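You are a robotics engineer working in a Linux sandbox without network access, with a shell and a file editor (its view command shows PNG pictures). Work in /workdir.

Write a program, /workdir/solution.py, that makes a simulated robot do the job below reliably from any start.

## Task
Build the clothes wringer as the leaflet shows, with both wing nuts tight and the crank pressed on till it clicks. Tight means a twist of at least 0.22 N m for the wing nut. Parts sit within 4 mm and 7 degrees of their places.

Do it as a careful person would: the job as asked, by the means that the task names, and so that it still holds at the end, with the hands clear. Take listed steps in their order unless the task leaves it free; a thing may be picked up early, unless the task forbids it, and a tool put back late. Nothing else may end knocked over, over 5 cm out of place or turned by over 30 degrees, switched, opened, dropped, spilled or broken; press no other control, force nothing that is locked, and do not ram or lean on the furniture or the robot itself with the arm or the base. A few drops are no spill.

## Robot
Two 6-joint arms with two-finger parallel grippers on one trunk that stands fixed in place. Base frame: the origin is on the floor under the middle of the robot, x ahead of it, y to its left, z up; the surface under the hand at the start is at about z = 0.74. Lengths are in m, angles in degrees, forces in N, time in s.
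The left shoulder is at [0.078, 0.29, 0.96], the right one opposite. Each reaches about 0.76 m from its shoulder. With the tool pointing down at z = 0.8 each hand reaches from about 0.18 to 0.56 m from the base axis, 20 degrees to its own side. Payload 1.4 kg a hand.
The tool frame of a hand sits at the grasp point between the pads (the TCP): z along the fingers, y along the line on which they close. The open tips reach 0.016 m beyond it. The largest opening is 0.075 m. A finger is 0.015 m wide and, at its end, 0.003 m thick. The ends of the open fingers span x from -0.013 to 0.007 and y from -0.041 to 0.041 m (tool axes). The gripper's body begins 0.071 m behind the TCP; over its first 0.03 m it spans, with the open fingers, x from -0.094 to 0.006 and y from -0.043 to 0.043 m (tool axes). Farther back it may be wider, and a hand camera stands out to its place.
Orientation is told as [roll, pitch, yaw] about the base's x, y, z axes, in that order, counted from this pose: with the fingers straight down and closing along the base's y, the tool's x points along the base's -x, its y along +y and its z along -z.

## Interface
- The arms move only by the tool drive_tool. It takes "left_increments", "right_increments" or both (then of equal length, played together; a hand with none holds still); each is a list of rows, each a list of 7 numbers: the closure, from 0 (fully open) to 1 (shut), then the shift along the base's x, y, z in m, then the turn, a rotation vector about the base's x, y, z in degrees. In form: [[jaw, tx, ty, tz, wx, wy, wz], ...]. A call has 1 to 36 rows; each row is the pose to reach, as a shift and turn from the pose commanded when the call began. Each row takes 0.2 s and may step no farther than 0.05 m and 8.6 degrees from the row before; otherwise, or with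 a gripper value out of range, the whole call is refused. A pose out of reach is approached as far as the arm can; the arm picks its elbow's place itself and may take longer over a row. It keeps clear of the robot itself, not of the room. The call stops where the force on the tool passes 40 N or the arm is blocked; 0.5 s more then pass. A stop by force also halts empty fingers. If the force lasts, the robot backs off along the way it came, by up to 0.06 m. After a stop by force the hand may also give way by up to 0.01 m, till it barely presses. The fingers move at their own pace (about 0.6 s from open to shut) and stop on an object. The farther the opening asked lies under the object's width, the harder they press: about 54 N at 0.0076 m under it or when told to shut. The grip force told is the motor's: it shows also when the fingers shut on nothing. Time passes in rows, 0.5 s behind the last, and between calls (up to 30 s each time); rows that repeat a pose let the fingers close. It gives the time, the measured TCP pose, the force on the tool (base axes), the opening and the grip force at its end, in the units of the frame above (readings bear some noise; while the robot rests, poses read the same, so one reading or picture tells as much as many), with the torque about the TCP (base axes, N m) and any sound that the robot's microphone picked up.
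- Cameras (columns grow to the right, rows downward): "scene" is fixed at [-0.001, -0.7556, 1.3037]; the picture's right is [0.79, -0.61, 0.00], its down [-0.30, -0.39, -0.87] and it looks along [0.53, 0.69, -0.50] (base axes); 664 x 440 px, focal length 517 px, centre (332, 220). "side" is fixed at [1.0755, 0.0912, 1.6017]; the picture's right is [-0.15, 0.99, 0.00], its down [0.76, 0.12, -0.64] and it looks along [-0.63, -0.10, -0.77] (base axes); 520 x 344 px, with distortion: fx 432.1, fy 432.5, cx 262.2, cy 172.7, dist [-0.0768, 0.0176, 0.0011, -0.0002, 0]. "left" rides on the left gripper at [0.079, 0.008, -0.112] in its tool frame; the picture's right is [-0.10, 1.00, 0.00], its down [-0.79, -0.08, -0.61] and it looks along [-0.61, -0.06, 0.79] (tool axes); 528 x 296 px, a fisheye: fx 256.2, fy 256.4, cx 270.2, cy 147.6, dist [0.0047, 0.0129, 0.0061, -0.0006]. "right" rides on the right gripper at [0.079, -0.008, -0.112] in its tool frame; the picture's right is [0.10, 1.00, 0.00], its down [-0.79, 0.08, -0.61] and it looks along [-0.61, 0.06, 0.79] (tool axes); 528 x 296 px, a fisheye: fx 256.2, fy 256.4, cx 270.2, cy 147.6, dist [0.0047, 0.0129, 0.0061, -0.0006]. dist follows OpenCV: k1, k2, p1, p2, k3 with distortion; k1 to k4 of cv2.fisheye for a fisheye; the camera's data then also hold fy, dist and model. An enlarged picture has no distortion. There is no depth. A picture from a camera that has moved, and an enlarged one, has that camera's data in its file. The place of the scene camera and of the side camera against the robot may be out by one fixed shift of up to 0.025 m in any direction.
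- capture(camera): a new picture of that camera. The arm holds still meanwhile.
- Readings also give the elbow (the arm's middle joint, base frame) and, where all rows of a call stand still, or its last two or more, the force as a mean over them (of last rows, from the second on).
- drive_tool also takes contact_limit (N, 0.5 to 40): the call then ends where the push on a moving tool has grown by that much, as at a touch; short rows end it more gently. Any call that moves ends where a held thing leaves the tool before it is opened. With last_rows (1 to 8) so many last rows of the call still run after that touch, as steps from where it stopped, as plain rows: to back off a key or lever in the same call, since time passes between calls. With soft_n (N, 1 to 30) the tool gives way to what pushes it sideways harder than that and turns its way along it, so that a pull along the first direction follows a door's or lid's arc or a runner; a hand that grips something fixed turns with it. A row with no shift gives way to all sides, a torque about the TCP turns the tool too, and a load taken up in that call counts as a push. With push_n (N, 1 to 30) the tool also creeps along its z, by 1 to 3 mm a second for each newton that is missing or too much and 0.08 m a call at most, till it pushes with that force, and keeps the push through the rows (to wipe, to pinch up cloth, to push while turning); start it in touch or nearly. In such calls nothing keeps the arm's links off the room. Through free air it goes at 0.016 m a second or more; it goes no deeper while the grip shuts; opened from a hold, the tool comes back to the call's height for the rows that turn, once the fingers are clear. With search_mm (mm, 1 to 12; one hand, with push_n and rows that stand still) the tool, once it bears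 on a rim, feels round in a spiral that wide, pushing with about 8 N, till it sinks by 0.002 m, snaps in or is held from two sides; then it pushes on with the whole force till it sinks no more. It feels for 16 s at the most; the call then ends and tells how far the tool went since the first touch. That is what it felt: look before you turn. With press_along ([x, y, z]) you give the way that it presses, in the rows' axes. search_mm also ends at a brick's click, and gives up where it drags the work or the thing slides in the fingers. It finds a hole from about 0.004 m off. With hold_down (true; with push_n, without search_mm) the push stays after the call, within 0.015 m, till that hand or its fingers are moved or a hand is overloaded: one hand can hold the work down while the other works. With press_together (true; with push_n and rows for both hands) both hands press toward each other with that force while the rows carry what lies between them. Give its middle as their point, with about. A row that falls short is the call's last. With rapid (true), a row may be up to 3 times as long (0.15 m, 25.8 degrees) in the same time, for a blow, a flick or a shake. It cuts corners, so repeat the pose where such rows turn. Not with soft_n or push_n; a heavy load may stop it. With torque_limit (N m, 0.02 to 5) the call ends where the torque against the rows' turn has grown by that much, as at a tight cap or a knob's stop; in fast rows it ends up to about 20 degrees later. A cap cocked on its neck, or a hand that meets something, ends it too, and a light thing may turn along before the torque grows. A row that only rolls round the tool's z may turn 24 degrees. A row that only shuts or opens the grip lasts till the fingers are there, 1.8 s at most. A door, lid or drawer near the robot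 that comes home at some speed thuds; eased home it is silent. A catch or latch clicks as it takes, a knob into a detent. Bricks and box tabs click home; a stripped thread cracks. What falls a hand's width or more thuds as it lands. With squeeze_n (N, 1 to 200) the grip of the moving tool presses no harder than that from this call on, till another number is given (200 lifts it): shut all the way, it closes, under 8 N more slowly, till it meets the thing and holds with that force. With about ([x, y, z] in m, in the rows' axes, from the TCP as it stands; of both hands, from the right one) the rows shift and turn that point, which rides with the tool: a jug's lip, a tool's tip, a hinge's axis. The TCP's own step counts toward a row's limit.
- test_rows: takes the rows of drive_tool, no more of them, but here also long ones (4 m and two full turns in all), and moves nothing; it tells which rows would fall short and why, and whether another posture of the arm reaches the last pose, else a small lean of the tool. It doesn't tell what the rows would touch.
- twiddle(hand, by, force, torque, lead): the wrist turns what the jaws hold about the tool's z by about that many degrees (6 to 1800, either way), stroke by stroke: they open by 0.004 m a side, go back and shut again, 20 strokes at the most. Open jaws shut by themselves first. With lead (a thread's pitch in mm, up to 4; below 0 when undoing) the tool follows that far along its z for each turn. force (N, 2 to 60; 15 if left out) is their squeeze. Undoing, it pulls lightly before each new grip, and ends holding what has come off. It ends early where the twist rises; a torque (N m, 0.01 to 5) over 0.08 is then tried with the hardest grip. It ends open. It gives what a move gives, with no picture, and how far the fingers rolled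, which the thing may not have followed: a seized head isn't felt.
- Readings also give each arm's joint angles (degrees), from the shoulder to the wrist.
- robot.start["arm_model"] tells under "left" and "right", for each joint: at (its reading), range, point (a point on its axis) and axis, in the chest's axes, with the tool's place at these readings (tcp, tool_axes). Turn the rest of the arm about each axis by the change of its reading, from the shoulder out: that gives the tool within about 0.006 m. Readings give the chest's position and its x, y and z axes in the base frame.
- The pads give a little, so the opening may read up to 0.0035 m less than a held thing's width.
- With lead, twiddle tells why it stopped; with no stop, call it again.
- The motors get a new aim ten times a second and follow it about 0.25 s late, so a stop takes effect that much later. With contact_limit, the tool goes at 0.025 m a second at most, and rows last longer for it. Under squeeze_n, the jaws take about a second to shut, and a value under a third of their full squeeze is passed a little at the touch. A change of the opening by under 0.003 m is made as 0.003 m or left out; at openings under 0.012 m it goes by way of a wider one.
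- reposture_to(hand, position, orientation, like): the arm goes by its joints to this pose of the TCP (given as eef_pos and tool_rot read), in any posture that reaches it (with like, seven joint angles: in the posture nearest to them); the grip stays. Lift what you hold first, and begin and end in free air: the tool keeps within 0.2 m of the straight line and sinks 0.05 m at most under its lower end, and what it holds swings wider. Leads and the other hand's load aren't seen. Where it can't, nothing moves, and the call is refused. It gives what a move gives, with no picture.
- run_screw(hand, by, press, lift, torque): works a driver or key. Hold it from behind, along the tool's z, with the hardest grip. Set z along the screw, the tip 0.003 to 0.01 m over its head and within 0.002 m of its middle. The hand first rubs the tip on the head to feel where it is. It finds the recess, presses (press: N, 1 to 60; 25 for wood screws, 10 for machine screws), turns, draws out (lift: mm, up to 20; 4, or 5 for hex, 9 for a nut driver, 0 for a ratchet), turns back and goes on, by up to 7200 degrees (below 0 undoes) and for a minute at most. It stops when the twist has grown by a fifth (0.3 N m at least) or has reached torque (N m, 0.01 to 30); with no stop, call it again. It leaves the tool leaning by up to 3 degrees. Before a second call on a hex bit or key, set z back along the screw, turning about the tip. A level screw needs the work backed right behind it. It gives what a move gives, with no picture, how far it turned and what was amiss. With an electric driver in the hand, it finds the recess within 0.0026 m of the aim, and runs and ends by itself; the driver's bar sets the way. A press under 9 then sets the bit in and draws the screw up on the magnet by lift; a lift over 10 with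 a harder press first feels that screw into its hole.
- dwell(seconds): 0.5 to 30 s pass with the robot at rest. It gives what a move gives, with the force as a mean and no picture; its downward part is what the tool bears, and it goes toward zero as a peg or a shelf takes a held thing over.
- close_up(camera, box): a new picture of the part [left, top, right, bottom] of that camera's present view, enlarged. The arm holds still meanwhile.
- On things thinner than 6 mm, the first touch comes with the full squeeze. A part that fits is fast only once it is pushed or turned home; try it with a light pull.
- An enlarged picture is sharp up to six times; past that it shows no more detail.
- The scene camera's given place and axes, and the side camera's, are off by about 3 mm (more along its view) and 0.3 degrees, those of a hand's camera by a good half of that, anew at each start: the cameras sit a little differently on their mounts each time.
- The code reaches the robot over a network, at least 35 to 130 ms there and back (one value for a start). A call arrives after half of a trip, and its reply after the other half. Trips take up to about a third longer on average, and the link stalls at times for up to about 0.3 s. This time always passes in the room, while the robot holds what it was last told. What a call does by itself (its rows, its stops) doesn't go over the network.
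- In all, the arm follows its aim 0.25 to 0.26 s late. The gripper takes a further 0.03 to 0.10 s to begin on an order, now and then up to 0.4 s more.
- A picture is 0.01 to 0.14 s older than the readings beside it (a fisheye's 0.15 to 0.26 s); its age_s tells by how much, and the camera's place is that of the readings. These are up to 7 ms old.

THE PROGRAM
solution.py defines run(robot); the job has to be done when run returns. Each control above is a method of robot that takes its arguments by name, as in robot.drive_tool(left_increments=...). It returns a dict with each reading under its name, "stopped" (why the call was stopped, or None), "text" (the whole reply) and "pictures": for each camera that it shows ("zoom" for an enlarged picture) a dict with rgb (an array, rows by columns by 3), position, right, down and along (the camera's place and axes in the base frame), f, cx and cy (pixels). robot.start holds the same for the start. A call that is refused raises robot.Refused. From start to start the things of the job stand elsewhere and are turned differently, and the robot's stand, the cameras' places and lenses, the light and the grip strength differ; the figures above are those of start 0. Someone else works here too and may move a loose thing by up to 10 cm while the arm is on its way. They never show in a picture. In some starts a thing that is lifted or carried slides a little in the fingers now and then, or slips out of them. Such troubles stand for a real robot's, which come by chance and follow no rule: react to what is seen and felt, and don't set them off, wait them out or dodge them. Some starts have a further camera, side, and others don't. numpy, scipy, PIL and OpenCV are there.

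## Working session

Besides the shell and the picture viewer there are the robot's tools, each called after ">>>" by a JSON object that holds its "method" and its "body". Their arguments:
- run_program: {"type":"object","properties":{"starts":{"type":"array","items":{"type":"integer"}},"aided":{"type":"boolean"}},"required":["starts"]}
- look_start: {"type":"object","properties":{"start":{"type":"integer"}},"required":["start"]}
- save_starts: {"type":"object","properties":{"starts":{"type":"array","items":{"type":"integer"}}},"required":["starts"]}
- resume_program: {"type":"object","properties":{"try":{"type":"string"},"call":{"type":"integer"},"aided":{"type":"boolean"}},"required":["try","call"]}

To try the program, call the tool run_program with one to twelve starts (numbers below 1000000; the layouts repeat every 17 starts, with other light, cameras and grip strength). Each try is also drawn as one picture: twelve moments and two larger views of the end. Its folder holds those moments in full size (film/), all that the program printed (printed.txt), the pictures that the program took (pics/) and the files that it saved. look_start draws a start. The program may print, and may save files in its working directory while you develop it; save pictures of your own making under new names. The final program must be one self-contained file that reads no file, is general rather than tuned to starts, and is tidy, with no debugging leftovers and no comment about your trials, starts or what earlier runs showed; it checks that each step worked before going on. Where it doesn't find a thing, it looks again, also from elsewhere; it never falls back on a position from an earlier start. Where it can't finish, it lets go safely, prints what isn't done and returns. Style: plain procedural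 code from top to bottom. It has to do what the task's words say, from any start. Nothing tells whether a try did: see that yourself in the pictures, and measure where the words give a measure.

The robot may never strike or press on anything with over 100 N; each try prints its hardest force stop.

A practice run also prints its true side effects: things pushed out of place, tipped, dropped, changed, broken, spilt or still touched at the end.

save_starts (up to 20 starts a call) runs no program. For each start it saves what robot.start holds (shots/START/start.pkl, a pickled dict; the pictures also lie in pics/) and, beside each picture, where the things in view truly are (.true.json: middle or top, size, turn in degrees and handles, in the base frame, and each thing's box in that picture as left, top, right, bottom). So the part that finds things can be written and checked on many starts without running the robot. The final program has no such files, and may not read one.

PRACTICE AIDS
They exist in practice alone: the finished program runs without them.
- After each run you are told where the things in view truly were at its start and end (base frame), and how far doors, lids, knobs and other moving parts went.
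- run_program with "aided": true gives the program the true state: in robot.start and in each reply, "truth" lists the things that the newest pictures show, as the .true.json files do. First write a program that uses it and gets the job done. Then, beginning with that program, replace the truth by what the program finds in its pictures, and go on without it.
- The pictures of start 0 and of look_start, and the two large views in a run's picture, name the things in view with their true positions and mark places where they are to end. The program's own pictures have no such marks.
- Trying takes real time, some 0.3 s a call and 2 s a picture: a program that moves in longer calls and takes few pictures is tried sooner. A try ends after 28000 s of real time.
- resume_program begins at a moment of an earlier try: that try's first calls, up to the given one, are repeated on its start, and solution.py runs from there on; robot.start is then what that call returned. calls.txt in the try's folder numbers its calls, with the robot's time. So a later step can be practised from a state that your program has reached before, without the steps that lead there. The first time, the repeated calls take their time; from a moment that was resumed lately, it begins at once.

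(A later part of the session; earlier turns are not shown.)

```bash
cd /workdir; cat src/85* src/88* src/89*
```

```text
# ---------------------------------------------------------------- taking and passing on

def middle_of(thing):
    return apply(place_of(thing), thing.model.centre)


def in_fingers(thing):
    return thing.holder in cell.arms and thing.holder.width > max(thing.width - 5 * MM, 0.6 * MM)


def lose(thing, why):
    """Gives up on a part's pose, to look for the part anew, unless a hand still has it."""
    if not in_fingers(thing):
        cell.last_seen = middle_of(thing)
        forget(thing)
    raise RuntimeError(f'the {thing.kind} {why}')


def likeness(view, thing, model, place):
    screens = bodies_of(other for other in cell.things if other is not thing)
    fit = register(view, (model, place), middle_of(thing), spread_of(4 * MM, 3), screens, 2)
    return fit.count * (fit.score - 0.2)


def find_spin(view, thing):
    """Gives a spring the coil whose spin about its axis fits its close views best."""
    thing.spins += [likeness(view, thing, coil, thing.pose) for coil in COILS]
    thing.model = COILS[np.argmax(2 * thing.spins + np.roll(thing.spins, 1) + np.roll(thing.spins, -1))]


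def find_side(view, thing):
    """Finds out on which wing a nut rests, or which way up a bottom bearing is; these look much alike."""
    turns = [turn(Z, 38), turn(Z, -38)] if thing.kind == 'wing nut' else [about(pose(thing.model.centre), turn(X, 180))]
    place = max((thing.pose @ motion for motion in turns), key=lambda place: likeness(view, thing, thing.model, place))
    if likeness(view, thing, thing.model, place) > likeness(view, thing, thing.model, thing.pose) + 5:
        thing.pose = place


def look_at_grip(arm, thing):
    """Looks at the part where the fingers are, or are going. Tells whether it is there."""
    if thing.kind in SMALL_PARTS:
        view = snap(arm, middle_of(thing), 0.05)
    else:
        view = snap(arm, apply(true_pose(arm), 0.02 * Z), 0.08 if thing.kind == 'crank' else 0.2)
    if thing.kind == 'spring' and thing.holder is None:
        find_spin(view, thing)
    if thing.kind in ('wing nut', 'bottom bearing') and thing.holder is None:
        find_side(view, thing)
    return observe(view, thing)


def open_jaws(arm, tool, width):
    """Opens the jaws beyond a width, as far as they would have room at a pose."""
    opening = width + 2 * SLACK + MM
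    while opening < width + 0.022 and clearance(gripper(opening + 3 * MM), tool[None], surroundings(arm))[0] > 2.5 * MM:
        opening += 3 * MM
    set_jaws(arm, opening)


def way_in(arm, tool):
    """The shift, in tool axes, from which the open hand best comes to a pose: in its fingers' plane, with most room."""
    up = unit(tool[2, :3] * (1, 0, 1))
    shifts = [length * way for length in (0.07, 0.05) for way in (-Z, unit(up - Z), up)]
    merits = []
    for shift in shifts:
        postures = postures_for(arm, tool @ pose(np.outer((1, 0.75, 0.5, 0.25), shift)))
        room = np.minimum(room_along(arm, postures), (0.01, 0.007, 0.004, 0.003))
        merits.append(room.sum() + MM * min(leeway(postures).min() - 2, 0) - 0.3 * MM * len(merits))
    return shifts[np.argmax(merits)]


def take(arm, thing, grip):
    """Brings the open hand to a grip on a part, looking at the part on the way, and shuts it.

    It stops short if the part turns out to lie so differently that the grip has to be chosen anew. Tells whether it took it.
    """
    def tool(share):
        return place_of(thing) @ grip.poses[0] @ pose(share * back)

    width, back = grip.widths[0], -Z
    arm.tried.append(tool(0))
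    open_jaws(arm, tool(0), width)
    back = way_in(arm, tool(0))
    travel(arm, tool(1))
    if thing.holder in cell.arms:
        take_up(thing, 1.5 * MM, 1)
    else:
        take_up(thing, 4 * MM, 3 if thing.kind in SMALL_PARTS else (0.5, 0.5, 1.5))
    for share, pace, leave in ((0.028 / np.linalg.norm(back), 0.012, 0.02), (0, 0.007, 0.012), (0, 0.007, 0.006)):
        aimed = tool(0)
        if not look_at_grip(arm, thing):
            draw_back(arm)
            lose(thing, 'is not where it was')
        length, angle = gap(tool(0), aimed)
        if length > leave or angle > 800 * leave:
            draw_back(arm)
            return False
        if gap(true_pose(arm), tool(share))[0] > 1.5 * MM:
            glide(arm, tool(share), pace=pace)
    shift, spin = difference(inverse(tool(0)) @ true_pose(arm), np.eye(4))
    set_jaws(arm, 0)
    if not width - 4.5 * MM < arm.width < width + 3 * MM or arm.width < 0.6 * MM:
        found = arm.width
        let_go(arm, found)
        lose(thing, f'was missed by the fingers, which shut to {found / MM:.0f} mm')
    thing.holder, thing.width, thing.borne = arm, width, 0.0
    thing.pose = inverse(grip.poses[0] @ pose(shift * (1, 0, 1), rot(spin * Y)))
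    return True


def let_go(arm, width):
    """Opens the jaws and draws back. Jaws that have shut on nothing stay shut, or they might spread inside something."""
    if width > 0.6 * MM:
        open_jaws(arm, true_pose(arm), width)
    draw_back(arm)


def draw_back(arm):
    """Draws the hand back in its fingers' plane, by the roomiest of some straight ways, until it is clear."""
    tool = true_pose(arm)
    back, options = -tool[:3, 2], []
    ways = np.array([back, unit(Z + back), Z, unit(Z - X), unit(back - X), -X])
    ways -= np.outer(ways @ tool[:3, 1], tool[:3, 1])
    for way in unit(ways[np.linalg.norm(ways, axis=1) > 0.6]):
        run = pose(np.outer(np.arange(0.008, 0.1, 0.008), way)) @ tool
        postures = postures_for(arm, run)
        room = room_along(arm, postures) + 3 * MM * (leeway(postures) - 1).clip(None, 0)
        for count in range(3, len(run) + 1):
            tightness = ((room[:count] - 5 * MM).clip(None, 0) ** 2).sum() / MM
            options.append((tightness + 8 * max(0.013 - room[count - 1], 0) + 2 * MM * count, run[count - 1]))
    glide(arm, min(options, key=lambda option: option[0])[1], pace=0.008)


def hidden_from(arm, thing):
    """Whether other things hide most of a part from the hand's camera."""
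    screens = bodies_of(other for other in cell.things if other is not thing)
    return screened(screens, apply(true_pose(arm), arm.mount[:3, 3]), apply(place_of(thing), thing.model.points[::5])).mean() > 0.45


def check_hold(arm, thing):
    """Makes sure that the part is in the hand, and measures how it sits there. One that can't be made out is laid down."""
    if not in_fingers(thing):
        lose(thing, 'has slipped out of the fingers')
    cell.subject = thing
    for scale in (1, 4):
        set_doubt(SUBJECT_ERRORS, scale ** 2 * spread_of((1.5 * MM, 0.5 * MM, 1.5 * MM), (1, 4, 1), thing.pose[:3, :3].T))
        if hidden_from(arm, thing) or look_at_grip(arm, thing):
            return
    put_away(arm, thing)
    lose(thing, 'is not seen in the hand')


def pick_up(arm, thing, grip):
    park(other_arm(arm))
    if take(arm, thing, grip):
        thing.borne, thing.home = WEIGHTS.get(thing.kind, 0.0), place_of(thing)
        glide(arm, shifted(true_pose(arm), 0.04 * Z), pace=0.012)
        check_hold(arm, thing)


def set_down(arm, thing, place):
    park(other_arm(arm))
    travel(arm, shifted(place @ inverse(thing.pose), 0.02 * Z))
    check_hold(arm, thing)
    glide(arm, shifted(place @ inverse(thing.pose), 0.5 * MM * Z), pace=0.005)
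    thing.pose, thing.holder = place, None
    let_go(arm, thing.width)
    thing.pose = resting(thing.kind, rot(Z, yaw_of(place)), place[:, 3], cell.table + BOARD)


def put_away(arm, thing):
    """Lays a held part down where it was taken from, or else as it hangs at the nearest free spot of the table."""
    movers, tool = gripper(arm.width + 0.02) + [(thing.model, thing.pose)], true_pose(arm)
    level = tool[2, 3] - height_of(movers, tool[None])[0] + cell.table + BOARD + 3 * MM
    spots = block(np.arange(0.3, 0.65, 0.04), np.arange(-0.56, 0.6, 0.04), (level,))
    tools = np.vstack([pose(spots, rotation) for rotation in turned([tool[:3, :3]], -90, 91, 30)])
    tools = tools[leeway(postures_for(arm, tools)) > 3]
    tools = tools[clearance(movers, tools, surroundings(arm), 0.02) > 0.015]
    homes = shifted(thing.home @ symmetries(thing.kind), MM * Z)
    costs = costs_at(arm, grip_on(thing), homes, obstacles_for(thing), cell.table)[0]
    homes = homes[likely(costs, 2 * (thing.home[2, 3] < cell.table + 0.06))] @ inverse(thing.pose)
    for goal in [*homes, *sorted(tools, key=lambda goal: np.dot(gap(goal, tool), (1, 0.002)))[:5]]:
        postures = route(arm, goal, 400)
        if postures is not None:
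            travel(arm, goal, postures)
            hand_over(thing, None)
            return let_go(arm, thing.width)
    raise RuntimeError(f'there is no place to lay the {thing.kind} down')


def pass_on(arm, thing, place, grip):
    taker, width = other_arm(arm), thing.width
    park(taker)
    travel(arm, place @ inverse(thing.pose))
    check_hold(arm, thing)
    if take(taker, thing, grip):
        thing.borne = WEIGHTS.get(thing.kind, 0.0)
        drive(taker, [taker.command])
        let_go(arm, width)
        park(arm)
        check_hold(taker, thing)


def carry_on(thing, seat):
    """Takes a held part one step nearer to its seat: into it, to the other hand, or down for a better grip."""
    arm, grip = thing.holder, grip_on(thing)
    (direct,), (seat.goal,), (seat.height,) = seat_costs(arm, thing, grip, seat)
    if direct > 6:
        onward = onward_costs(thing, seat)
        (staged,), stage = ways_by_stage(arm, thing, grip, onward)
        (passed,), meeting, takes = ways_by_hand(arm, thing, grip, onward)
        if passed < min(direct - 2, staged):
            return pass_on(arm, thing, meeting[0], takes[0])
        if staged < direct - 2:
            return set_down(arm, thing, stage[0])
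    if direct == np.inf:
        return put_away(arm, thing)
    return insert(arm, thing, seat)


# ---------------------------------------------------------------- turning the wing nuts
# The studs are out of reach for an upright hand, so a nearly level hand swings about them in quarter turns.
# It holds the nut by the wings' ends and along the wings by turns.

PITCH = MM
TIGHT = 0.37
SWING_OPENING = 0.052


def swing_pose(nut, heading):
    """The tool's pose for holding a nut on its stud, for one heading of the hand or many."""
    return pose(place_of(nut)[:3, 3], rot(Z, heading)) @ tool_pose((2 * MM, 0, 14.5 * MM), 70)


def heading_of(arm):
    along = true_pose(arm)[:3, 2]
    return np.degrees(np.arctan2(along[1], along[0]))


def swing_end(arm, nut):
    """The heading at which the strokes end, so that they lie in the middle of the hand's room."""
    headings = np.arange(-120, 121, 5)
    tools = swing_pose(nut, headings)
    free = reach_costs(arm, tools, [pose(0.03 * Z)]) < 1.5
    free &= clearance(gripper(SWING_OPENING)[2:], tools, surroundings(arm), 0.02) > 0.012
    if free.sum() < 20:
        raise RuntimeError('there is no room to turn the wing nut')
    return max(headings[free].min(), headings[free].mean() - 50)


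def swing(arm, nut, heading, **options):
    start = heading_of(arm)
    return work(arm, swing_pose(nut, np.linspace(start, heading, int(abs(heading - start) / 7.2) + 2))[1:], **options)


def look_at_nut(arm, nut, doubt=0.4 * MM):
    """Measures a nut on its stud, however its wings stand. Tells whether it is there."""
    def evidence(yaw):
        nut.pose = expected @ turn(Z, yaw)
        take_up(nut, doubt, (0.5, 0.5, 10))
        return fit_in(view, nut, cell.doubt).evidence

    view, expected = snap(arm, middle_of(nut), 0.045), nut.pose
    observe(view, cell.frame, 6)
    evidence(max(range(-90, 90, 30), key=evidence))
    return observe(view, nut, 0)


def stroke(arm, nut, end):
    """Grips the nut and turns it toward a heading, in small steps once it bears. Tells whether it got tight."""
    set_jaws(arm, 0)
    start, width, bearing = heading_of(arm), arm.width, False
    for _ in range(25):
        if bearing:
            stopped = swing(arm, nut, heading_of(arm) - 7)
        else:
            stopped = swing(arm, nut, end, torque_limit=0.25)
        twist = arm.torque[2] * (not stopped)
        bearing = stopped or twist > 0.15
        if twist > TIGHT or heading_of(arm) < end + 4 or arm.width < width - 1.2 * MM:
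            break
    turned_by = heading_of(arm) - start
    nut.pose = shifted(nut.pose @ turn(Z, turned_by), turned_by / 360 * PITCH * Z)
    set_jaws(arm, SWING_OPENING)
    return twist > TIGHT


def tighten(seat):
    def next_heading():
        return end + 15 + (yaw_of(place_of(nut)) + 3 - end - 15) % 90

    nut, arm = seat.part, cell.arms[int(seat.place[1, 3] < 0)]
    park(other_arm(arm))
    set_jaws(arm, SWING_OPENING)
    end = swing_end(arm, nut)
    travel(arm, shifted(swing_pose(nut, next_heading()), 0.02 * Z))
    look_at_nut(arm, nut)
    glide(arm, swing_pose(nut, next_heading()), pace=0.007)
    for _ in range(45):
        seen = look_at_nut(arm, nut)
        if abs(next_heading() - heading_of(arm)) > 3:
            swing(arm, nut, next_heading())
        if not seen or stroke(arm, nut, end):
            break
        swing(arm, nut, next_heading())
    else:
        seen = False
    tight = seen and look_at_nut(arm, nut) and nut.pose[2, 3] < seat.place[2, 3] + 2 * MM
    let_go(arm, SWING_OPENING)
    if not tight:
        raise RuntimeError('the wing nut is not tight')


def start_thread(arm, seat, tool):
    """Gives the held nut its first quarter turn. Tells whether it then withstands a light pull."""
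    work(arm, [about(cell.frame.pose @ seat.place, turn(Z, -angle)) @ tool for angle in np.linspace(0, STROKE, 13)[1:]])
    height = arm.reading[2, 3]
    drive(arm, [shifted(arm.command, 0.01 * Z)] * 2, 0.004)
    caught = arm.reading[2, 3] < height + 3 * MM
    if caught:
        drive(arm, [shifted(arm.command, -0.008 * Z)], 0.004)
    return caught


# ---------------------------------------------------------------- pressing the crank on
# The right hand's shut fingertips push on the crank's hub while the left hand's hold the frame against them.

FINGERTIPS = np.array([3, 0, 16]) * MM
HUB_BACK = -5.7 * MM * Y
CHEEK = np.array([0, 134.7, 50]) * MM


def find_shaft(seat):
    """Moves the crank's seat onto the grey roller's axis, which has some play in the frame."""
    arm, roller = cell.arms[1], next(thing for thing in cell.things if thing.kind == 'grey roller')
    park(other_arm(arm))
    roller.pose = pose(89.2 * MM * Z)
    take_up(roller, np.array([1.5, 2.5, 0.7]) * MM, (0.2, 0.01, 0.5))
    tip = in_frame(0, -0.155, 0.09)
    for leans, bearings in (((30, 40, 20), (260, 240, 220)), ((70, 60, 50), (220, 200, 240))):
        if look_from(arm, tip, 0.2, directions(leans, bearings)):
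            view = snap(arm, tip, 0.06)
            observe(view, cell.frame, 6)
            observe(view, roller)
    seat.place[[0, 2], 3] = apply(roller.pose, -0.168 * Y)[[0, 2]]
    cell.sounds = ''


def push_pose(arm, point, force):
    """The tool pose, as nearly in line with the force as reach and room allow, with which to push on a point."""
    tools = np.array([tool_pose(point, tilt, yaw_of(cell.frame.pose) - arm.side * yaw, roll) @ pose(-FINGERTIPS)
                      for tilt in range(40, 91, 5) for yaw in range(30, 101, 5) for roll in range(-180, 180, 15)])
    joints = postures_for(arm, tools)
    room = np.minimum.reduce([leeway(joints), leeway(joints + yielding(arm, joints, point, force)),
                              leeway(postures_for(arm, shifted(tools, -0.03 * unit(force))))])
    merits = 40 * tools[:, :3, 2] @ unit(force) - 30 / room.clip(0.1)
    for index in np.argsort(-merits)[:(room > 3).sum()]:
        if room_along(arm, postures_for(arm, shifted(tools[[index]], -0.015 * unit(force))), 0)[0] > 0.009:
            return tools[index]
    raise RuntimeError(f'the {arm.name} hand has no room to push')


def touch(arm, thing, spot, force):
    """Sets the shut fingertips on a spot of the frame or the subject, ready to push with up to that force."""
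    def tool(away):
        return pose(apply(place_of(thing), spot) - away * unit(force), rotation) @ pose(-FINGERTIPS)

    set_jaws(arm, 0)
    rotation = push_pose(arm, apply(place_of(thing), spot), force)[:3, :3]
    travel(arm, tool(0.025))
    for away in (0.012, 0.007, 0.007, 0.007):
        view = snap(arm, apply(place_of(thing), spot), 0.07)
        seen = observe(view, cell.frame, 6)
        if not (seen if thing is cell.frame else observe(view, thing)):
            raise RuntimeError(f'the {thing.kind} is not seen before the fingertips')
        if gap(true_pose(arm), tool(0.007))[0] < 2 * MM:
            break
        settle(arm, tool(away), unit(force), 0.006)
    work(arm, [tool(0)], 0.004)


def push(arm, force):
    arm.thrusts = [(FINGERTIPS, force)]
    return drive(arm, [arm.command] * 3, 0.008)


def clicked():
    return 'snap' in cell.sounds or 'click' in cell.sounds


def press_crank(seat):
    left, right = cell.arms
    way = cell.frame.pose[:3, 1]
    if not clicked():
        touch(left, cell.frame, CHEEK, -16 * way)
        take_up(seat.part, 1.5 * MM, 3)
        touch(right, seat.part, HUB_BACK, 30 * way)
        for arm, force in [(left, -6), (left, -12)] + [(right, force) for force in range(3, 34, 3)]:
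            if push(arm, force * way) or clicked() or np.linalg.norm(arm.force) > 33:
                break
        for arm in (right, left):
            relax(arm)
            glide(arm, shifted(true_pose(arm), 0.03 * arm.side * way), pace=0.008)
    if not clicked():
        raise RuntimeError('the crank did not click')
```

```bash
cd /workdir; cat src/90* src/95*; cat dev/build.py; ls dev
```

```text
# ---------------------------------------------------------------- fitting parts into their seats

FASTENERS = {'wing nut': 7 * MM, 'crank': 10 * MM}


def site_points(seat, level):
    """The seat's sites with the part at that distance from its place."""
    return apply(cell.frame.pose, apply(seat.place, seat.sites) - level * seat.way)


def across(seat, vectors):
    """The two components, in the frame's axes, that lie across the seat's way."""
    return np.delete(vectors, np.abs(seat.way).argmax(), axis=-1)


def vagueness(seat, spread):
    """How large a spread of a site's place is against the seat's aim."""
    axes = cell.frame.pose[:3, :3]
    return (np.sqrt(across(seat, np.diag(axes.T @ spread[:3, :3] @ axes))) / seat.aim).max()


def post_watcher(arm, thing, seat, level, last):
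    """Brings the other hand's camera to where it tells most of how the part lies to its seat.

    That hand keeps out of the way of the working hand, which is bound for its last pose. Tells whether it got there.
    """
    watcher, points, screens = other_arm(arm), site_points(seat, level), arm_bodies(arm)
    sides = directions((40, 60, 78), 180 - watcher.side * np.arange(-60, 121, 15))
    avoid = [body for tool in (last, last @ pose(-0.06 * Z), shifted(last, 0.06 * Z)) for body in arm_bodies(arm, tool, 0.06)]
    for distance in np.array([0.22, 0.29]) + 0.4 * np.ptp(points[:, 1]):
        costs = np.zeros(len(sides))
        for point in points:
            belief = inverse(doubt_against_frame(thing, point) + spread_of(0.7 * MM, 0.3))
            for number, side in enumerate(sides):
                blur = sum(blur_from(points.mean(0) + distance * side, point, body, screens) for body in (cell.frame, thing))
                costs[number] += 25 * np.log(vagueness(seat, inverse(belief + inverse(blur)))) / len(points)
        if look_from(watcher, points.mean(0), distance, sides, costs, avoid):
            return True
    return False


def measure(cameras, thing, seat, level, radius=0.06):
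    """Looks at the frame and the part at the seat's sites. Returns the kinds of those that were seen."""
    points = site_points(seat, level)
    seen = set()
    for camera in cameras:
        eye = apply(true_pose(camera), camera.mount[:3, 3])
        screens = bodies_of([cell.frame]) + [body for arm in cell.arms for body in arm_bodies(arm)[:3]]
        shown = [point for point in points if in_lens(camera, point)[1]
                 and screened(screens, eye, point + block((-15, 15), (-15, 15), (5, 20)) * MM).mean() < 0.8]
        close = shown and radius < 0.1 and seat.kind != 'drip pan'
        for point, reach in [(point, radius) for point in shown] if close else [(points.mean(0), 0.2)]:
            view = snap(camera, point, reach)
            seen |= {body.kind for body, least in ((cell.frame, 6), (thing, 3)) if observe(view, body, least)}
    return seen


def part_at(seat, level):
    """The pose that is aimed at for the part at that distance from its place."""
    return cell.frame.pose @ shifted(seat.goal, seat.aside - level * seat.way)


def offsets(thing, seat, level):
    """How far the part's sites lie from where they are aimed at for a level, in the frame's axes."""
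    symmetry = min(symmetries(thing.kind), key=lambda symmetry: gap(seat.place @ symmetry, seat.goal)[1])
    sites = apply(inverse(symmetry), seat.sites)
    return (apply(place_of(thing), sites) - apply(part_at(seat, level), sites)) @ cell.frame.pose[:3, :3]


def level_of(thing, seat):
    """How far the part's hindmost site has still to go."""
    return (-offsets(thing, seat, 0) @ seat.way).max()


def line_up(arm, thing, seat, cameras, level):
    for _ in range(6):
        settle(arm, part_at(seat, level) @ inverse(thing.pose), cell.frame.pose[:3, :3] @ seat.way)
        if thing.kind not in measure(cameras, thing, seat, level):
            check_hold(arm, thing)
        if (np.abs(across(seat, offsets(thing, seat, level))) < seat.aim).all():
            break


def ease_in(arm, thing, seat, cameras, level):
    """Moves the part on to a level, a large one with a second push if it lags. Tells whether its guides have taken it."""
    way = cell.frame.pose[:3, :3] @ seat.way
    for _ in range(1 + (thing.kind in LARGE_PARTS and thing.kind != 'crank')):
        drive(arm, [shifted(arm.command, (level_of(thing, seat) - level) * way)] * 3, 0.002)
        measure(cameras, thing, seat, level)
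        if level_of(thing, seat) < level + 2 * MM:
            break
    if thing.kind == 'wing nut':
        return start_thread(arm, seat, part_at(seat, seat.height) @ inverse(thing.pose))
    if thing.kind == 'crank':
        return slide_on(arm, thing, seat, cameras)
    return level_of(thing, seat) < max(seat.mouth - 4 * MM, level + 2 * MM)


def slide_on(arm, crank, seat, cameras):
    """Pushes the held crank lightly along the shaft. Tells whether it got so far that it will hang there."""
    for force in (1.5, 3, 4.5, 6):
        if level_of(crank, seat) < seat.height:
            break
        arm.thrusts = [(crank.pose[:3, 3], force * cell.frame.pose[:3, 1])]
        drive(arm, [arm.command] * 3, 0.003)
        measure(cameras, crank, seat, seat.height)
    relax(arm)
    return level_of(crank, seat) < seat.height + 3 * MM


def lower(arm, distance):
    """Lowers a held part between its guides in short stretches, until it has gone so far or sticks."""
    start = true_pose(arm)
    for depth in np.linspace(0, distance, int(distance / 0.02) + 2)[1:]:
        target = shifted(start, -depth * Z)
        if work(arm, [target] * 2, 0.007) or gap(true_pose(arm), target)[0] > 0.008:
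            return relax(arm)


def insert(arm, thing, seat):
    """Lines the held part up before its seat, eases it in as far as the height of its release and lets go.

    If it lands on its guides instead, it is lifted and tried again, aimed a little aside.
    """
    def tool(level):
        return part_at(seat, level) @ inverse(thing.pose)

    park(other_arm(arm))
    seat.aside, hover, entered = np.zeros(3), seat.mouth + 4 * MM, max(seat.height, seat.mouth - 0.01)
    arm.tried.append(tool(seat.height))
    travel(arm, tool(hover + 0.014))
    check_hold(arm, thing)
    seen = measure([arm], thing, seat, hover + 0.014)
    cameras = [other_arm(arm)] * post_watcher(arm, thing, seat, hover + 0.014, tool(seat.height)) + [arm]
    for radius in (0.2, 0.06):
        seen |= measure(cameras[:-1], thing, seat, hover + 0.014, radius)
    if 'frame' not in seen:
        raise RuntimeError('the frame is not seen where it was')
    for attempt in range(5):
        line_up(arm, thing, seat, cameras, hover)
        if ease_in(arm, thing, seat, cameras, entered):
            break
        miss = offsets(thing, seat, hover).mean(0) * (1 - np.abs(seat.way))
        seat.aside = rot(seat.way, 120) @ seat.aside if attempt else -seat.aim.mean() * unit(miss)
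        glide(arm, shifted(true_pose(arm), -0.015 * cell.frame.pose[:3, :3] @ seat.way), pace=0.005)
        check_hold(arm, thing)
    else:
        raise RuntimeError(f'the {thing.kind} does not go in')
    seat.aside = np.zeros(3)
    if seat.height < entered and thing.kind != 'crank':
        lower(arm, np.clip(level_of(thing, seat), entered - 5 * MM, entered + 3 * MM) - seat.height)
    if thing.borne > 2:
        thing.borne = 0.0
        drive(arm, [arm.command] * 2, 0.004)
    hand_over(thing, cell.frame)
    if thing.kind in FASTENERS:
        seat.goal = pose(seat.place[:3, 3], thing.pose[:3, :3])
    else:
        thing.pose = seat.goal = min(seat.place @ symmetries(thing.kind), key=lambda place: gap(place, seat.goal)[1])
    seat.part = thing
    let_go(arm, thing.width)
    check_seat(seat, cameras)


def sits(seat, cameras):
    """Whether the cameras show the part in its seat; a fastener need only be started."""
    thing, rest = seat.part, FASTENERS.get(seat.kind, 0)
    thing.pose = shifted(seat.goal, -rest / 2 * seat.way)
    doubt = 1.5 * MM + np.abs(seat.way) * rest / 3
    if thing.kind == 'wing nut':
        seen = any([look_at_nut(camera, thing, doubt) for camera in cameras])
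    else:
        take_up(thing, doubt, 1.5)
        seen = thing.kind in measure(cameras, thing, seat, rest / 2)
    upright = 'roller' in thing.kind or rest or abs(thing.pose[2, 2]) > np.cos(np.radians(6))
    shift = apply(thing.pose, thing.model.centre) - apply(seat.goal, thing.model.centre) if not rest else offsets(thing, seat, 0)[0]
    return (seen and upright and -3 * MM < level_of(thing, seat) < rest + 2.5 * MM
            and np.linalg.norm(across(seat, shift)) < 3.8 * MM and np.abs(across(seat, offsets(thing, seat, 0))).max() < 6 * MM)


def check_seat(seat, cameras):
    """Makes sure that the part sits, if need be by looks from elsewhere. If it doesn't, it is a loose part again."""
    def evidence(level):
        thing.pose = shifted(seat.goal, -level * seat.way)
        take_up(thing, 4 * MM, min(8, 0.4 / thing.model.size))
        return sum(fit_in(view, thing, cell.doubt).evidence for view in views)

    if cameras and sits(seat, cameras):
        return
    thing, points, views = seat.part, site_points(seat, 0), []
    arm = cell.arms[int(seat.place[1, 3] < 0)]
    thing.pose = shifted(seat.goal, -seat.mouth * seat.way)
    park(other_arm(arm))
    for leans, bearing in (((50, 60, 40), 65), ((35, 25, 45), 15)):
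        if look_from(arm, points.mean(0), 0.24 + 0.4 * np.ptp(points[:, 1]), directions(leans, 180 - arm.side * (bearing + np.array([0, -20, 20])))):
            views.append(snap(arm, site_points(seat, seat.mouth / 2).mean(0), thing.model.size + seat.mouth / 2 + 0.03))
            observe(views[-1], cell.frame, 6)
            if sits(seat, [arm]):
                return
    evidence(max(np.arange(0, seat.mouth + 0.012, 0.008), key=evidence))
    seat.part = None
    if not sum(observe(view, thing, 8) for view in views):
        lose(thing, 'is not in its seat')
    hand_over(thing, None)
    raise RuntimeError(f'the {thing.kind} sits amiss')


# ---------------------------------------------------------------- the job

MOST_TROUBLES = 7
MOST_STEPS = 30


def held_things():
    return [thing for arm in cell.arms for thing in held_by(arm)]


def advance(seat):
    """Takes the next step toward filling a seat."""
    if seat.part is not None:
        if seat.kind == 'wing nut':
            tighten(seat)
        if seat.kind == 'crank':
            press_crank(seat)
        seat.done = True
    elif held_things():
        carry_on(held_things()[0], seat)
    elif lacking(seat.kind):
        search(cell.last_seen)
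    else:
        if seat.kind == 'crank':
            find_shaft(seat)
        loose = [thing for thing in held_by(None) if thing.kind == seat.kind]
        on_frame = [thing for thing in loose if middle_of(thing)[2] > cell.table + 0.06]
        pick_up(*choose_pick(on_frame or loose, seat))


def recover(seat):
    """After a trouble, finds out how things stand. A part that keeps giving trouble is laid down, to be taken anew."""
    for arm in cell.arms:
        relax(arm)
        for thing in held_by(arm):
            check_hold(arm, thing)
            if seat.troubles % 3 == 0:
                put_away(arm, thing)
        if not held_by(arm) and room_along(arm, [arm.joints])[0] < 0.01:
            let_go(arm, arm.width)
    regain_frame()
    if seat.part is not None:
        check_seat(seat, [])


def fill(seat):
    """Fills a seat step by step, and goes on from where things are if a step goes wrong."""
    step = advance
    for arm in cell.arms:
        arm.tried = []
    for _ in range(MOST_STEPS):
        try:
            step(seat)
            step = advance
        except cell.mishaps as trouble:
            print(f'{seat.kind}: {trouble}')
            seat.troubles, step = seat.troubles + 1, recover
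        if seat.done or seat.troubles > MOST_TROUBLES:
            break
    if not seat.done:
        raise RuntimeError(f'the {seat.kind} could not be fitted')


def clear_hand(arm):
    relax(arm)
    for thing in held_by(arm):
        put_away(arm, thing)
    park(arm)


def run(robot):
    set_up(robot)
    cell.seats = leaflet_seats()
    try:
        find_frame()
        survey()
        for seat in cell.seats:
            fill(seat)
    except cell.mishaps as trouble:
        print(f'Giving up: {trouble}')
    for arm in cell.arms:
        try:
            clear_hand(arm)
        except cell.mishaps as trouble:
            print(f'The {arm.name} hand is not clear: {trouble}')
    undone = [seat.kind for seat in cell.seats if not seat.done]
    print('Not done: ' + ', '.join(undone) if undone else 'The wringer is built.')
import sys,glob
# usage: build.py final | [experiment.py] [resume-checkpoint]
src=''.join(open(f).read() for f in sorted(glob.glob('/workdir/src/*.py')))
args=sys.argv[1:]
if args!=['final']:
    src+=open('/workdir/dev/hook.py').read()+open('/workdir/dev/hook2.py').read()
    ck=[a for a in args if ':' in a];R=None
    if ck:
        run,n=ck[0].split(':');R=glob.glob('/workdir/runs/%s*/st/*%04d.pkl'%(run,int(n)));R=sorted(R)[-1];print(R)
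    src+=f'RESUME={R!r}\n'
    for a in args:
        if a.endswith('.py'): src+=open('/workdir/dev/'+a).read()
compile(src,'solution.py','exec');open('/workdir/solution.py','w').write(src)
arm_err.py
arm_fit.py
armerr.pkl
build.py
cal_big.py
cal_board.py
cal_frame.py
cal_frame2.py
cal_pan.py
cal_small.py
cal_spring.py
cal_spring2.py
dims.py
dims2.py
dry.sh
e1.py
e2.py
e3.py
e4.py
e5.py
ex.py
fake.py
fake2.py
fing.py
fing2.py
fk.py
frameP.pkl
hook.py
hook2.py
kin.py
kin_.py
lg.sh
ov.py
play.py
se.py
sheet.py
sl.py
ss.py
stat.py
sub.py
sv.py
t1.py
t10.py
t11.py
t12.py
t13.py
t14.py
t15.py
t16.py
t17.py
t18.py
t19.py
t2.py
t20.py
t3.py
t4.py
t5.py
t6.py
t7.py
t8.py
t9.py
tools.py
tri.py
x1.py
x2.py
x3.py
x4.py
x5.py
x6.py
x7.py
x8.py
```

```bash
cd /workdir; cat dev/hook.py dev/hook2.py dev/sub.py dev/sl.py dev/lg.sh; ls runs | tail -30
```

```text
# ================= DEV HOOK (not part of the final program)
import sys, os, pickle, time, io, json, traceback
np.set_printoptions(suppress=True, precision=2, linewidth=200)
DEV = SimpleNamespace(calls=0, t=0.0, n=0, pending=None, truth={}, t0=time.time(), quiet=False)
_NAMED = {id(m): k for k, m in {**MODELS, 'FRAME': FRAME, 'HAND': HAND, 'CAMERA': CAMERA, 'STAND': STAND, 'WRIST': WRIST, 'FOREARM': FOREARM, 'LEAFLET': LEAFLET, 'F1': FINGERS[1], 'F-1': FINGERS[-1]}.items()}
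_BYNAME = {**MODELS, 'FRAME': FRAME, 'HAND': HAND, 'CAMERA': CAMERA, 'STAND': STAND, 'WRIST': WRIST, 'FOREARM': FOREARM, 'LEAFLET': LEAFLET, 'F1': FINGERS[1], 'F-1': FINGERS[-1]}
class _P(pickle.Pickler):
    def persistent_id(self, o):
        if o is vars(cell).get('mishaps'): return 'none'
        if isinstance(o, Proxy): return 'robot'
        if isinstance(o, np.ndarray) and o.ndim == 3 and o.dtype == np.float32: return 'none'
        if isinstance(o, np.ndarray) and o.shape == (296, 528, 3): return 'lens'
        return _NAMED.get(id(o))
class _U(pickle.Unpickler):
    def persistent_load(self, k): return np.zeros((296, 528, 3), np.uint8) if k == 'lens' else _BYNAME.get(k)
def dump(o, f):
    with open(f, 'wb') as h: _P(h).dump(o)
def undump(f): return _U(open(f, 'rb')).load()
def restore(f):
    d = undump(f); vars(cell).clear(); vars(cell).update(d['cell']); vars(cell).pop('mishaps', None)
    for a in cell.arms: vars(a).setdefault('tried', []); vars(a).setdefault('thrusts', []); vars(a).setdefault('sent', a.command)
    for t in cell.things: vars(t).setdefault('borne', 0.0); vars(t).setdefault('home', t.pose); vars(t).setdefault('spins', np.zeros(12))
    vars(cell).setdefault('sounds', ''); vars(cell).setdefault('mishaps', (RuntimeError, ValueError, IndexError))
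    vars(cell).setdefault('last_seen', np.array([.35, 0, .76]))
    for v in d.get('views', []):
        v.tones = cv2.GaussianBlur(np.log(v.rgb.astype(np.float32) + 25), (0, 0), 0.7); v.responses = {}
    return d
def fresh_seats():
    old = cell.seats; cell.seats = leaflet_seats()
    for a, b in zip(old, cell.seats): vars(b).update({k: v for k, v in vars(a).items() if k in ('part', 'done', 'goal', 'height', 'aside')})
def log(*a): print(f'[{DEV.calls} {DEV.t:.0f}s]', *a)
def mm(v): return np.round(np.asarray(v) * 1e3, 1)
def rel(a, b):
    s, w = difference(a, b); return f'{mm(s)} {np.round(w, 1)}'
TIME_CAP = 2700
class TimeUp(Exception): pass
class Proxy:
    def __init__(s, r): s.r = r; s.start = r.start; s.Refused = r.Refused
    def __getattr__(s, name):
        def f(**k):
            r = getattr(s.r, name)(**k); DEV.calls += 1; DEV.t = r.get('time_s', DEV.t); DEV.reply = r
            if DEV.t > TIME_CAP: raise TimeUp()
            if r.get('truth'): DEV.truth = r['truth']
            if r.get('stopped'): log('STOPPED', r['stopped'])
            for line in r.get('text', '').split('\n'):
                if any(w in line.lower() for w in ('sound', 'heard', 'click', 'thud', 'crack', 'out of reach')): log('SOUND', line[:200])
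            return r
        return f
def draw(view, bodies, text=''):
    im = view.rgb[:, :, ::-1].copy()
    for k, (m, p) in enumerate(bodies):
        i = visible_edges(view, m, p, [b for j, b in enumerate(bodies) if j != k], most=700)
        for u, v in project(view, apply(p, m.points[i])): cv2.circle(im, (int(u * 16), int(v * 16)), 10, ((0, 255, 255), (255, 0, 255), (255, 255, 0), (0, 255, 0))[k % 4], -1, cv2.LINE_AA, 4)
    cv2.putText(im, text, (3, im.shape[0] - 6), 0, .5, (0, 0, 255), 1)
    return im
def flush_view():
    if DEV.pending is not None:
        n, view = DEV.pending; DEV.pending = None
        cv2.imwrite(f'ov/{n:04d}.jpg', draw(view, bodies_of(cell.things), f'{n} {view.arm.name}'), [1, 88])
def _wrap(name, before=None, after=None):
    if name not in globals(): return
    f = globals()[name]
    def g(*a, **k):
        if before: before(*a, **k)
        r = f(*a, **k)
        if after: after(r, *a, **k)
        return r
    globals()[name] = g
def _snapped(view, *a, **k):
    DEV.pending = (DEV.calls, view); dump(dict(cell=vars(cell), views=[view]), f'st/{DEV.calls:04d}.pkl')
def _fitted(fit, view, thing, *a, **k):
    if not DEV.quiet: log(' fit', view.arm.name[0], thing.kind, f'{fit.score:.2f} n{fit.count:.0f} x{fit.twist @ fit.weight @ fit.twist:.0f} e{fit.evidence:.0f}' + ('' if fit.doubt is cell.doubt else ' BOLD'), mm(fit.twist[:3]), np.round(np.degrees(fit.twist[3:]), 1))
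def checkpoint(tag):
    flush_view(); dump(dict(cell=vars(cell), calls=DEV.calls), f'st/ck{DEV.calls:04d}.pkl'); log('== CK', tag, f'wall {time.time() - DEV.t0:.0f} cpu {time.process_time():.0f}')
def hooks():
    _wrap('snap', lambda *a, **k: flush_view(), _snapped)
    _wrap('drive', lambda *a, **k: flush_view())
    _wrap('fit_in', None, _fitted)
    _wrap('settle', None, lambda r, arm, target, *a, **k: log(' settle', arm.name[0], rel(true_pose(arm), target)))
    if 'more_hooks' in globals(): more_hooks()
_run = globals().get('run')
def run(robot):
    sys.stdout = open('out.txt', 'w', buffering=1); os.makedirs('ov', exist_ok=True); os.makedirs('st', exist_ok=True)
    hooks(); robot = Proxy(robot)
    try:
        if RESUME:
            d = restore(RESUME); cell.robot = robot; cell.mishaps += (robot.Refused,); fresh_seats(); DEV.calls = d.get('calls') or int(RESUME[-8:-4])
        globals().get('experiment', _run)(robot)
    except Exception:
        traceback.print_exc(file=sys.stdout)
    flush_view(); log('END', f'wall {time.time() - DEV.t0:.0f} cpu {time.process_time():.0f}')
def say(T):
    z=T[:3,2];return f'tilt{np.degrees(np.arccos(-z[2])):.0f} yaw{np.degrees(np.arctan2(z[1],z[0])):.0f}'
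def inF(T): return mm(apply(inverse(cell.frame.pose),T if T.shape==(3,) else T[:3,3]))
def tilt_of(thing,seat):
    return np.round(min((difference(inverse(cell.frame.pose)@place_of(thing),seat.place@y)[1] for y in symmetries(thing.kind)),key=np.linalg.norm),1)
def vs_truth(thing):
    T=DEV.truth if isinstance(DEV.truth,list) else DEV.truth.get('things',[])
    C=[np.array(t['centre']) for t in T if t['name'].split()[-1]==thing.kind.split()[-1]];F=[np.array(t['centre']) for t in T if 'frame' in t['name']]
    if F: DEV.F=F[0]
    if not C or not hasattr(DEV,'F'): return ''
    m=middle_of(thing)-middle_of(cell.frame)+DEV.F;return 'err'+str(mm(min((m-c for c in C),key=np.linalg.norm)))
def more_hooks():
    _wrap('take',lambda arm,thing,grip:log('TAKE',arm.name[0],thing.kind,inF(middle_of(thing)),f'w{grip.widths[0]*1e3:.0f}',say(place_of(thing)@grip.poses[0]),mm(apply(grip.poses[0],PAD_SPOT))),
          lambda r,arm,thing,grip:log(' took',f'{arm.width*1e3:.1f}',vs_truth(thing),rel(inverse(thing.pose),grip.poses[0])) if r else log(' REPLAN'))
    _wrap('set_down',lambda arm,thing,place:log('SETDOWN',inF(place),say(place@inverse(thing.pose))))
    _wrap('pass_on',lambda arm,thing,place,grip:log('PASS',mm(place[:3,3]),difference(place,np.eye(4))[1],say(place@inverse(thing.pose))))
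    _wrap('insert',lambda arm,thing,seat:log('INSERT',arm.name[0],thing.kind,mm(seat.place[:3,3]),f'h{seat.height*1e3:.0f}',say(cell.frame.pose@seat.goal@inverse(thing.pose))),
          lambda r,arm,thing,seat,*a:log(' ended at',mm(thing.pose[:3,3]),difference(thing.pose,np.eye(4))[1]))
    _wrap('measure',None,lambda r,cams,thing,seat,level,*a:cams and log(' M',''.join(c.name[0] for c in cams),'' if thing.kind in r else 'UNSEEN','' if 'frame' in r else 'NOFRAME',f'L{level*1e3:.0f}',inF(place_of(thing)),tilt_of(thing,seat),'v',np.round([vagueness(seat,doubt_against_frame(thing,p)) for p in site_points(seat,level)],1),vs_truth(thing),'F',np.round(thing.holder.force) if thing.holder in cell.arms else ''))
    _wrap('survey',None,lambda r:(log('survey lacks',[k for k in SMALL_PARTS+LARGE_PARTS+('parts board',) if lacking(k)]),checkpoint('survey')))
    _wrap('fill',None,lambda r,seat:checkpoint(seat.kind))
    _wrap('swing',None,lambda r,arm,nut,h,**k:arm.opening==0 and log('  swing',round(h),round(heading_of(arm),1),mm(arm.width),arm.force,arm.torque))
    _wrap('stroke',lambda arm,nut,end:log(' STROKE',mm(nut.pose[:3,3]),round(yaw_of(place_of(nut))),rel(true_pose(arm),swing_pose(nut,heading_of(arm))),round(heading_of(arm))))
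    _wrap('sits',None,lambda r,seat,cams:log(' sits',r,mm(offsets(seat.part,seat,0)).tolist()))
    _wrap('push',None,lambda r,arm,f:log('  push',arm.name[0],np.round(np.linalg.norm(f)),inF(apply(true_pose(arm),FINGERTIPS)),arm.force))
    _wrap('touch',None,lambda r,arm,*a:log('TOUCH',arm.name[0],say(true_pose(arm)),inF(apply(true_pose(arm),FINGERTIPS))))
    for name in ('search','recover','put_away','find_shaft'): _wrap(name,lambda *a,name=name:log(name.upper()))
    _wrap('drive',None,_driven)
    _wrap('route',None,lambda r,arm,goal,worst=0:r is None and worst>1000 and dump(dict(cell=vars(cell),goal=goal,arm=arm),('st' if os.path.isdir('st') else '/tmp')+f'/noway{DEV.calls:04d}.pkl'))
    _wrap('start_thread',None,lambda r,arm,*a:log(' caught',r,arm.force,arm.torque))
def _driven(r,arm,commands,*a,**k):
    if os.path.isdir('st') and not r:
        caller=[f.name for f in traceback.extract_stack(limit=7) if f.name in('settle','follow')]
        if caller and len(commands)>2:
            with open('sag.txt','a') as h: print(caller[-1],arm.side,sum(t.borne for t in held_by(arm)),*np.round(np.r_[arm.joints,joints_for(arm,arm.command),arm.play,arm.sag],3),file=h)
import glob
def sub(p,*pairs):
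    p=glob.glob('/workdir/src/'+p+'*')[0] if '/' not in p else p
    s=open(p).read()
    for a,b in pairs:
        assert s.count(a)==1,(a,s.count(a))
        s=s.replace(a,b)
    open(p,'w').write(s)
def redef(p,name,new):
    """replace top-level def name by new text"""
    import re
    p=glob.glob('/workdir/src/'+p+'*')[0];s=open(p).read()
    m=re.search(r'^(@cache\n)?def '+name+r'\(.*?(?=^\n\n\S|\Z)',s,re.S|re.M);assert m,name
    open(p,'w').write(s[:m.start()]+new.strip('\n')+'\n'+s[m.end():])
# sl.py RUN.. : replay the survey's large part finding on the left; prints roller finds
import sys;sys.path.insert(0,'/workdir/dev')
from sv import *
pair=g['with_rollers_paired'];tint=g['tint_seen']
for run in sys.argv[1:]:
    views=load_survey(run);beside=[views[0:2],views[4:6]]
    got=[]
    g['with_rollers_paired']=lambda finds:(got.extend(finds),pair(finds))[1]
    find_large_parts([(in_frame(-0.07, 0.32, 0), beside[0])], ['grey roller','cream roller'], 0.17)
    out=[]
    for y in (215,295):
        for k in ('grey roller','cream roller'):
            near=sorted([f for f in got if f.kind==k and abs(inF(f.middle)[1]-y)<25],key=lambda f:-f.evidence)
            if near:
                f=near[0];out.append(f'{k[0]}@{y} e{f.evidence:.0f} s{f.score:.2f} n{f.sightings} t{[round(tint(v,k,f.place,[])) for v in beside[0]]}')
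    print(run,[k for k in ('grey roller','cream roller') if lacking(k)],' | '.join(out))
#!/bin/bash
# lg.sh [run] [pattern to drop]
d=$(ls -d /workdir/runs/${1}* | tail -1); echo $d; grep -v -E '^\s+(~|\^|r = f|File "solution.py", line [0-9]+, in (g|run|experiment)$|globals)' $d/out.txt | grep -v -E "${2:-XXXX}" | sed -E 's/ +/ /g; s/\[ /[/g; s/ \]/]/g; s/File "solution.py", //'
032_start0
033_start0
034_start0
035_start0
036_start0
037_start0
038_start2
038_start4
038_start9
039_start2
040_start2
041_start17
041_start18
041_start19
041_start23
041_start25
041_start26
042_start34
042_start35
042_start36
042_start37
042_start38
042_start39
042_start40
042_start41
042_start42
042_start43
043_start34
044_start34
045_start34
```

```bash
cd /workdir; for r in 34 35 36 37 38 39 40 41 42 43; do echo "== $r"; grep -E "^[a-zA-Z]|END" runs/042_start$r/out.txt | uniq -c | cut -c1-150 | head -14; done; grep -h "out of reach" runs/042_start*/out.txt | cut -c1-220 | head
```

```text
== 34
      4 grey roller: the grey roller sits amiss
      1 tall bearing: the tall bearing sits amiss
      7 tall bearing: no grip on the tall bearing is in reach
      1 Giving up: the tall bearing could not be fitted
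      1 Not done: tall bearing, tall bearing, cream roller, pinned bearing, pinned bearing, spring, spring, bridge, wing nut, wing nut, feed board, fe
      1 [448 777s] END wall 1449 cpu 247
== 35
      8 wing nut: no grip on the wing nut is in reach
      1 Giving up: the wing nut could not be fitted
      1 Not done: wing nut, feed board, feed board, crank
      1 [729 1221s] END wall 2286 cpu 309
== 36
      1 wing nut: the wing nut was missed by the fingers, which shut to 0 mm
      1 wing nut: the left arm was stopped: stopped in row 8 (left hand): the held thing left the tool; the commanded pose is now the measured one
      1 wing nut: the wing nut has slipped out of the fingers
      1 wing nut: the wing nut was missed by the fingers, which shut to 0 mm
      1 wing nut: the wing nut was missed by the fingers, which shut to 11 mm
      1 wing nut: the wing nut was missed by the fingers, which shut to 13 mm
      1 wing nut: the wing nut is not where it was
      1 wing nut: the right arm fell short of its goal
      1 wing nut: the wing nut is not tight
      1 feed board: the feed board is not in its seat
      1 Giving up: the feed board could not be fitted
      1 Not done: feed board, feed board, crank
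      1 [5317 12090s] END wall 14739 cpu 4403
== 37
      1 spring: the right arm fell short of its goal
      1 bridge: the bridge does not go in
      1 wing nut: the right arm was stopped: stopped in row 15 (right hand): the held thing left the tool; the commanded pose is now the measured one
      1 wing nut: the wing nut has slipped out of the fingers
      1 wing nut: the wing nut is not in its seat
      1 wing nut: the wing nut was missed by the fingers, which shut to 13 mm
      2 wing nut: the wing nut is not where it was
      1 wing nut: the wing nut was missed by the fingers, which shut to 14 mm
      1 wing nut: the wing nut sits amiss
      1 Giving up: the wing nut could not be fitted
      1 Not done: wing nut, wing nut, feed board, feed board, crank
      1 [1405 3172s] END wall 4902 cpu 1399
== 38
      1 drip pan: the right arm was stopped: stopped in row 6 (right hand): the held thing left the tool; the commanded pose is now the measured one
      1 drip pan: the drip pan has slipped out of the fingers
      1 wing nut: the wing nut was missed by the fingers, which shut to 23 mm
      7 wing nut: no grip on the wing nut is in reach
      1 Giving up: the wing nut could not be fitted
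      1 Not done: wing nut, feed board, feed board, crank
      1 [713 1211s] END wall 2277 cpu 304
== 39
      8 bottom bearing: the bottom bearing is not where it was
      1 Giving up: the bottom bearing could not be fitted
      1 Not done: bottom bearing, grey roller, tall bearing, tall bearing, cream roller, pinned bearing, pinned bearing, spring, spring, bridge, wing 
      1 [225 445s] END wall 801 cpu 148
== 40
      1 wing nut: the wing nut was missed by the fingers, which shut to 17 mm
      7 wing nut: no grip on the wing nut is in reach
      1 Giving up: the wing nut could not be fitted
      1 Not done: wing nut, feed board, feed board, crank
      1 [721 1192s] END wall 2231 cpu 320
== 41
      3 bridge: the bridge does not go in
      1 bridge: the left arm was stopped: a pose was out of reach
      1 bridge: the bridge does not go in
      2 wing nut: the wing nut was missed by the fingers, which shut to 9 mm
      1 wing nut: the wing nut has slipped out of the fingers
      5 wing nut: the wing nut is not where it was
      1 Giving up: the wing nut could not be fitted
      1 Not done: wing nut, feed board, feed board, crank
      1 [2192 4917s] END wall 7604 cpu 1972
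== 42
      8 wing nut: no grip on the wing nut is in reach
      1 Giving up: the wing nut could not be fitted
      1 Not done: wing nut, feed board, feed board, crank
      1 [716 1286s] END wall 2287 cpu 318
== 43
      2 wing nut: the wing nut was missed by the fingers, which shut to 23 mm
      1 wing nut: the wing nut was missed by the fingers, which shut to 18 mm
      1 wing nut: the wing nut was missed by the fingers, which shut to 3 mm
      3 wing nut: the wing nut is not where it was
      1 wing nut: the left arm was stopped: stopped in row 16 (left hand): the held thing left the tool; the commanded pose is now the measured one
      1 wing nut: the wing nut has slipped out of the fingers
      1 feed board: the left arm was stopped: a pose was out of reach
      1 feed board: no clear way for the left arm
      1 feed board: the feed board is not seen in the hand
      8 feed board: no grip on the feed board is in reach
      1 Giving up: the feed board could not be fitted
      1 Not done: feed board, crank
      1 [1211 2164s] END wall 3957 cpu 523
[715 1088s] SOUND left hand out of reach, approached as far as the arm can: row 25 (row 25: the arm would meet the robot's body; short by 0.004 m and 0.0 degrees)
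bridge: the left arm was stopped: a pose was out of reach
[1201 1842s] SOUND right hand out of reach, approached as far as the arm can: row 7 (row 7: the arm would meet the other arm; short by 0.003 m and 2.0 degrees)
[1102 1966s] SOUND left hand out of reach, approached as far as the arm can: row 2 (row 2: the arm can't take that pose from this posture; short by 0.006 m and 5.0 degrees)
feed board: the left arm was stopped: a pose was out of reach
```

```bash
cd /workdir; cat dev/sv.py; time python3 dev/sl.py 042_start36 042_start37 042_start43 042_start34
```

```text
# sv.py RUN : replay the survey's finding offline
import sys;sys.path.insert(0,'/workdir/dev')
from tools import *
g=everything();globals().update(g)
def load_survey(run):
    d=rundir(run);fs=sorted(glob.glob(d+'/st/0*.pkl'))
    end=int([l for l in open(d+'/out.txt') if 'SEARCH' in l or 'survey lacks' in l][0][1:].split()[0])
    fs=[f for f in fs if int(f[-8:-4])<=end][-8:]
    views=[restore(f)['views'][0] for f in fs]
    for v in views: v.arm=cell.arms[v.arm.name=='right'];update_view(v)
    cell.things=[cell.frame]
    return views
if __name__=='__main__':
    views=load_survey(sys.argv[1])
    acc=g['accept']
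    def accept2(finds):
        for f in sorted(finds,key=lambda f:-f.evidence)[:14]: print('  ',f.kind,f'e{f.evidence:.0f} s{f.score:.2f} n{f.sightings}',inF(f.middle),round(yaw_of(f.place)))
        acc(finds);print('->',[t.kind for t in cell.things])
    g['accept']=accept2
    beside=[views[0:2],views[4:6]];before=views[2:4]+views[6:8]
    t=time.time()
    find_large_parts([(in_frame(-0.165, 0, 0), before)], ['parts board'], 0.06)
    find_large_parts([(in_frame(-0.07, 0.32 * arm.side, 0), v) for arm, v in zip(cell.arms, beside)], LARGE_PARTS, 0.17)
    print(time.time()-t)
    tile([draw(v,bodies_of(cell.things)) for v in beside[0]+beside[1]],2)
042_start36 ['cream roller'] g@215 e114 s0.73 n2 t[12, 20] | c@215 e14 s0.72 n2 t[-35, -24] | g@295 e102 s0.64 n2 t[24, 24] | c@295 e21 s0.63 n2 t[-20, -13]
042_start37 ['cream roller'] g@215 e104 s0.72 n2 t[11, 17] | c@215 e3 s0.71 n2 t[-34, -23] | g@295 e97 s0.63 n2 t[23, 15] | c@295 e45 s0.67 n2 t[-12, -4]
042_start43 [] g@215 e93 s0.70 n2 t[13, 17] | c@215 e-7 s0.68 n2 t[-29, -30] | g@295 e94 s0.69 n2 t[16, 5] | c@295 e75 s0.71 n2 t[-5, 7]
042_start34 [] g@215 e96 s0.71 n2 t[14, 17] | c@215 e3 s0.69 n2 t[-31, -20] | g@295 e47 s0.67 n2 t[-2, -16] | c@295 e95 s0.68 n2 t[12, 18]
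real	0m11.748s
user	0m11.914s
sys	0m0.130s
```

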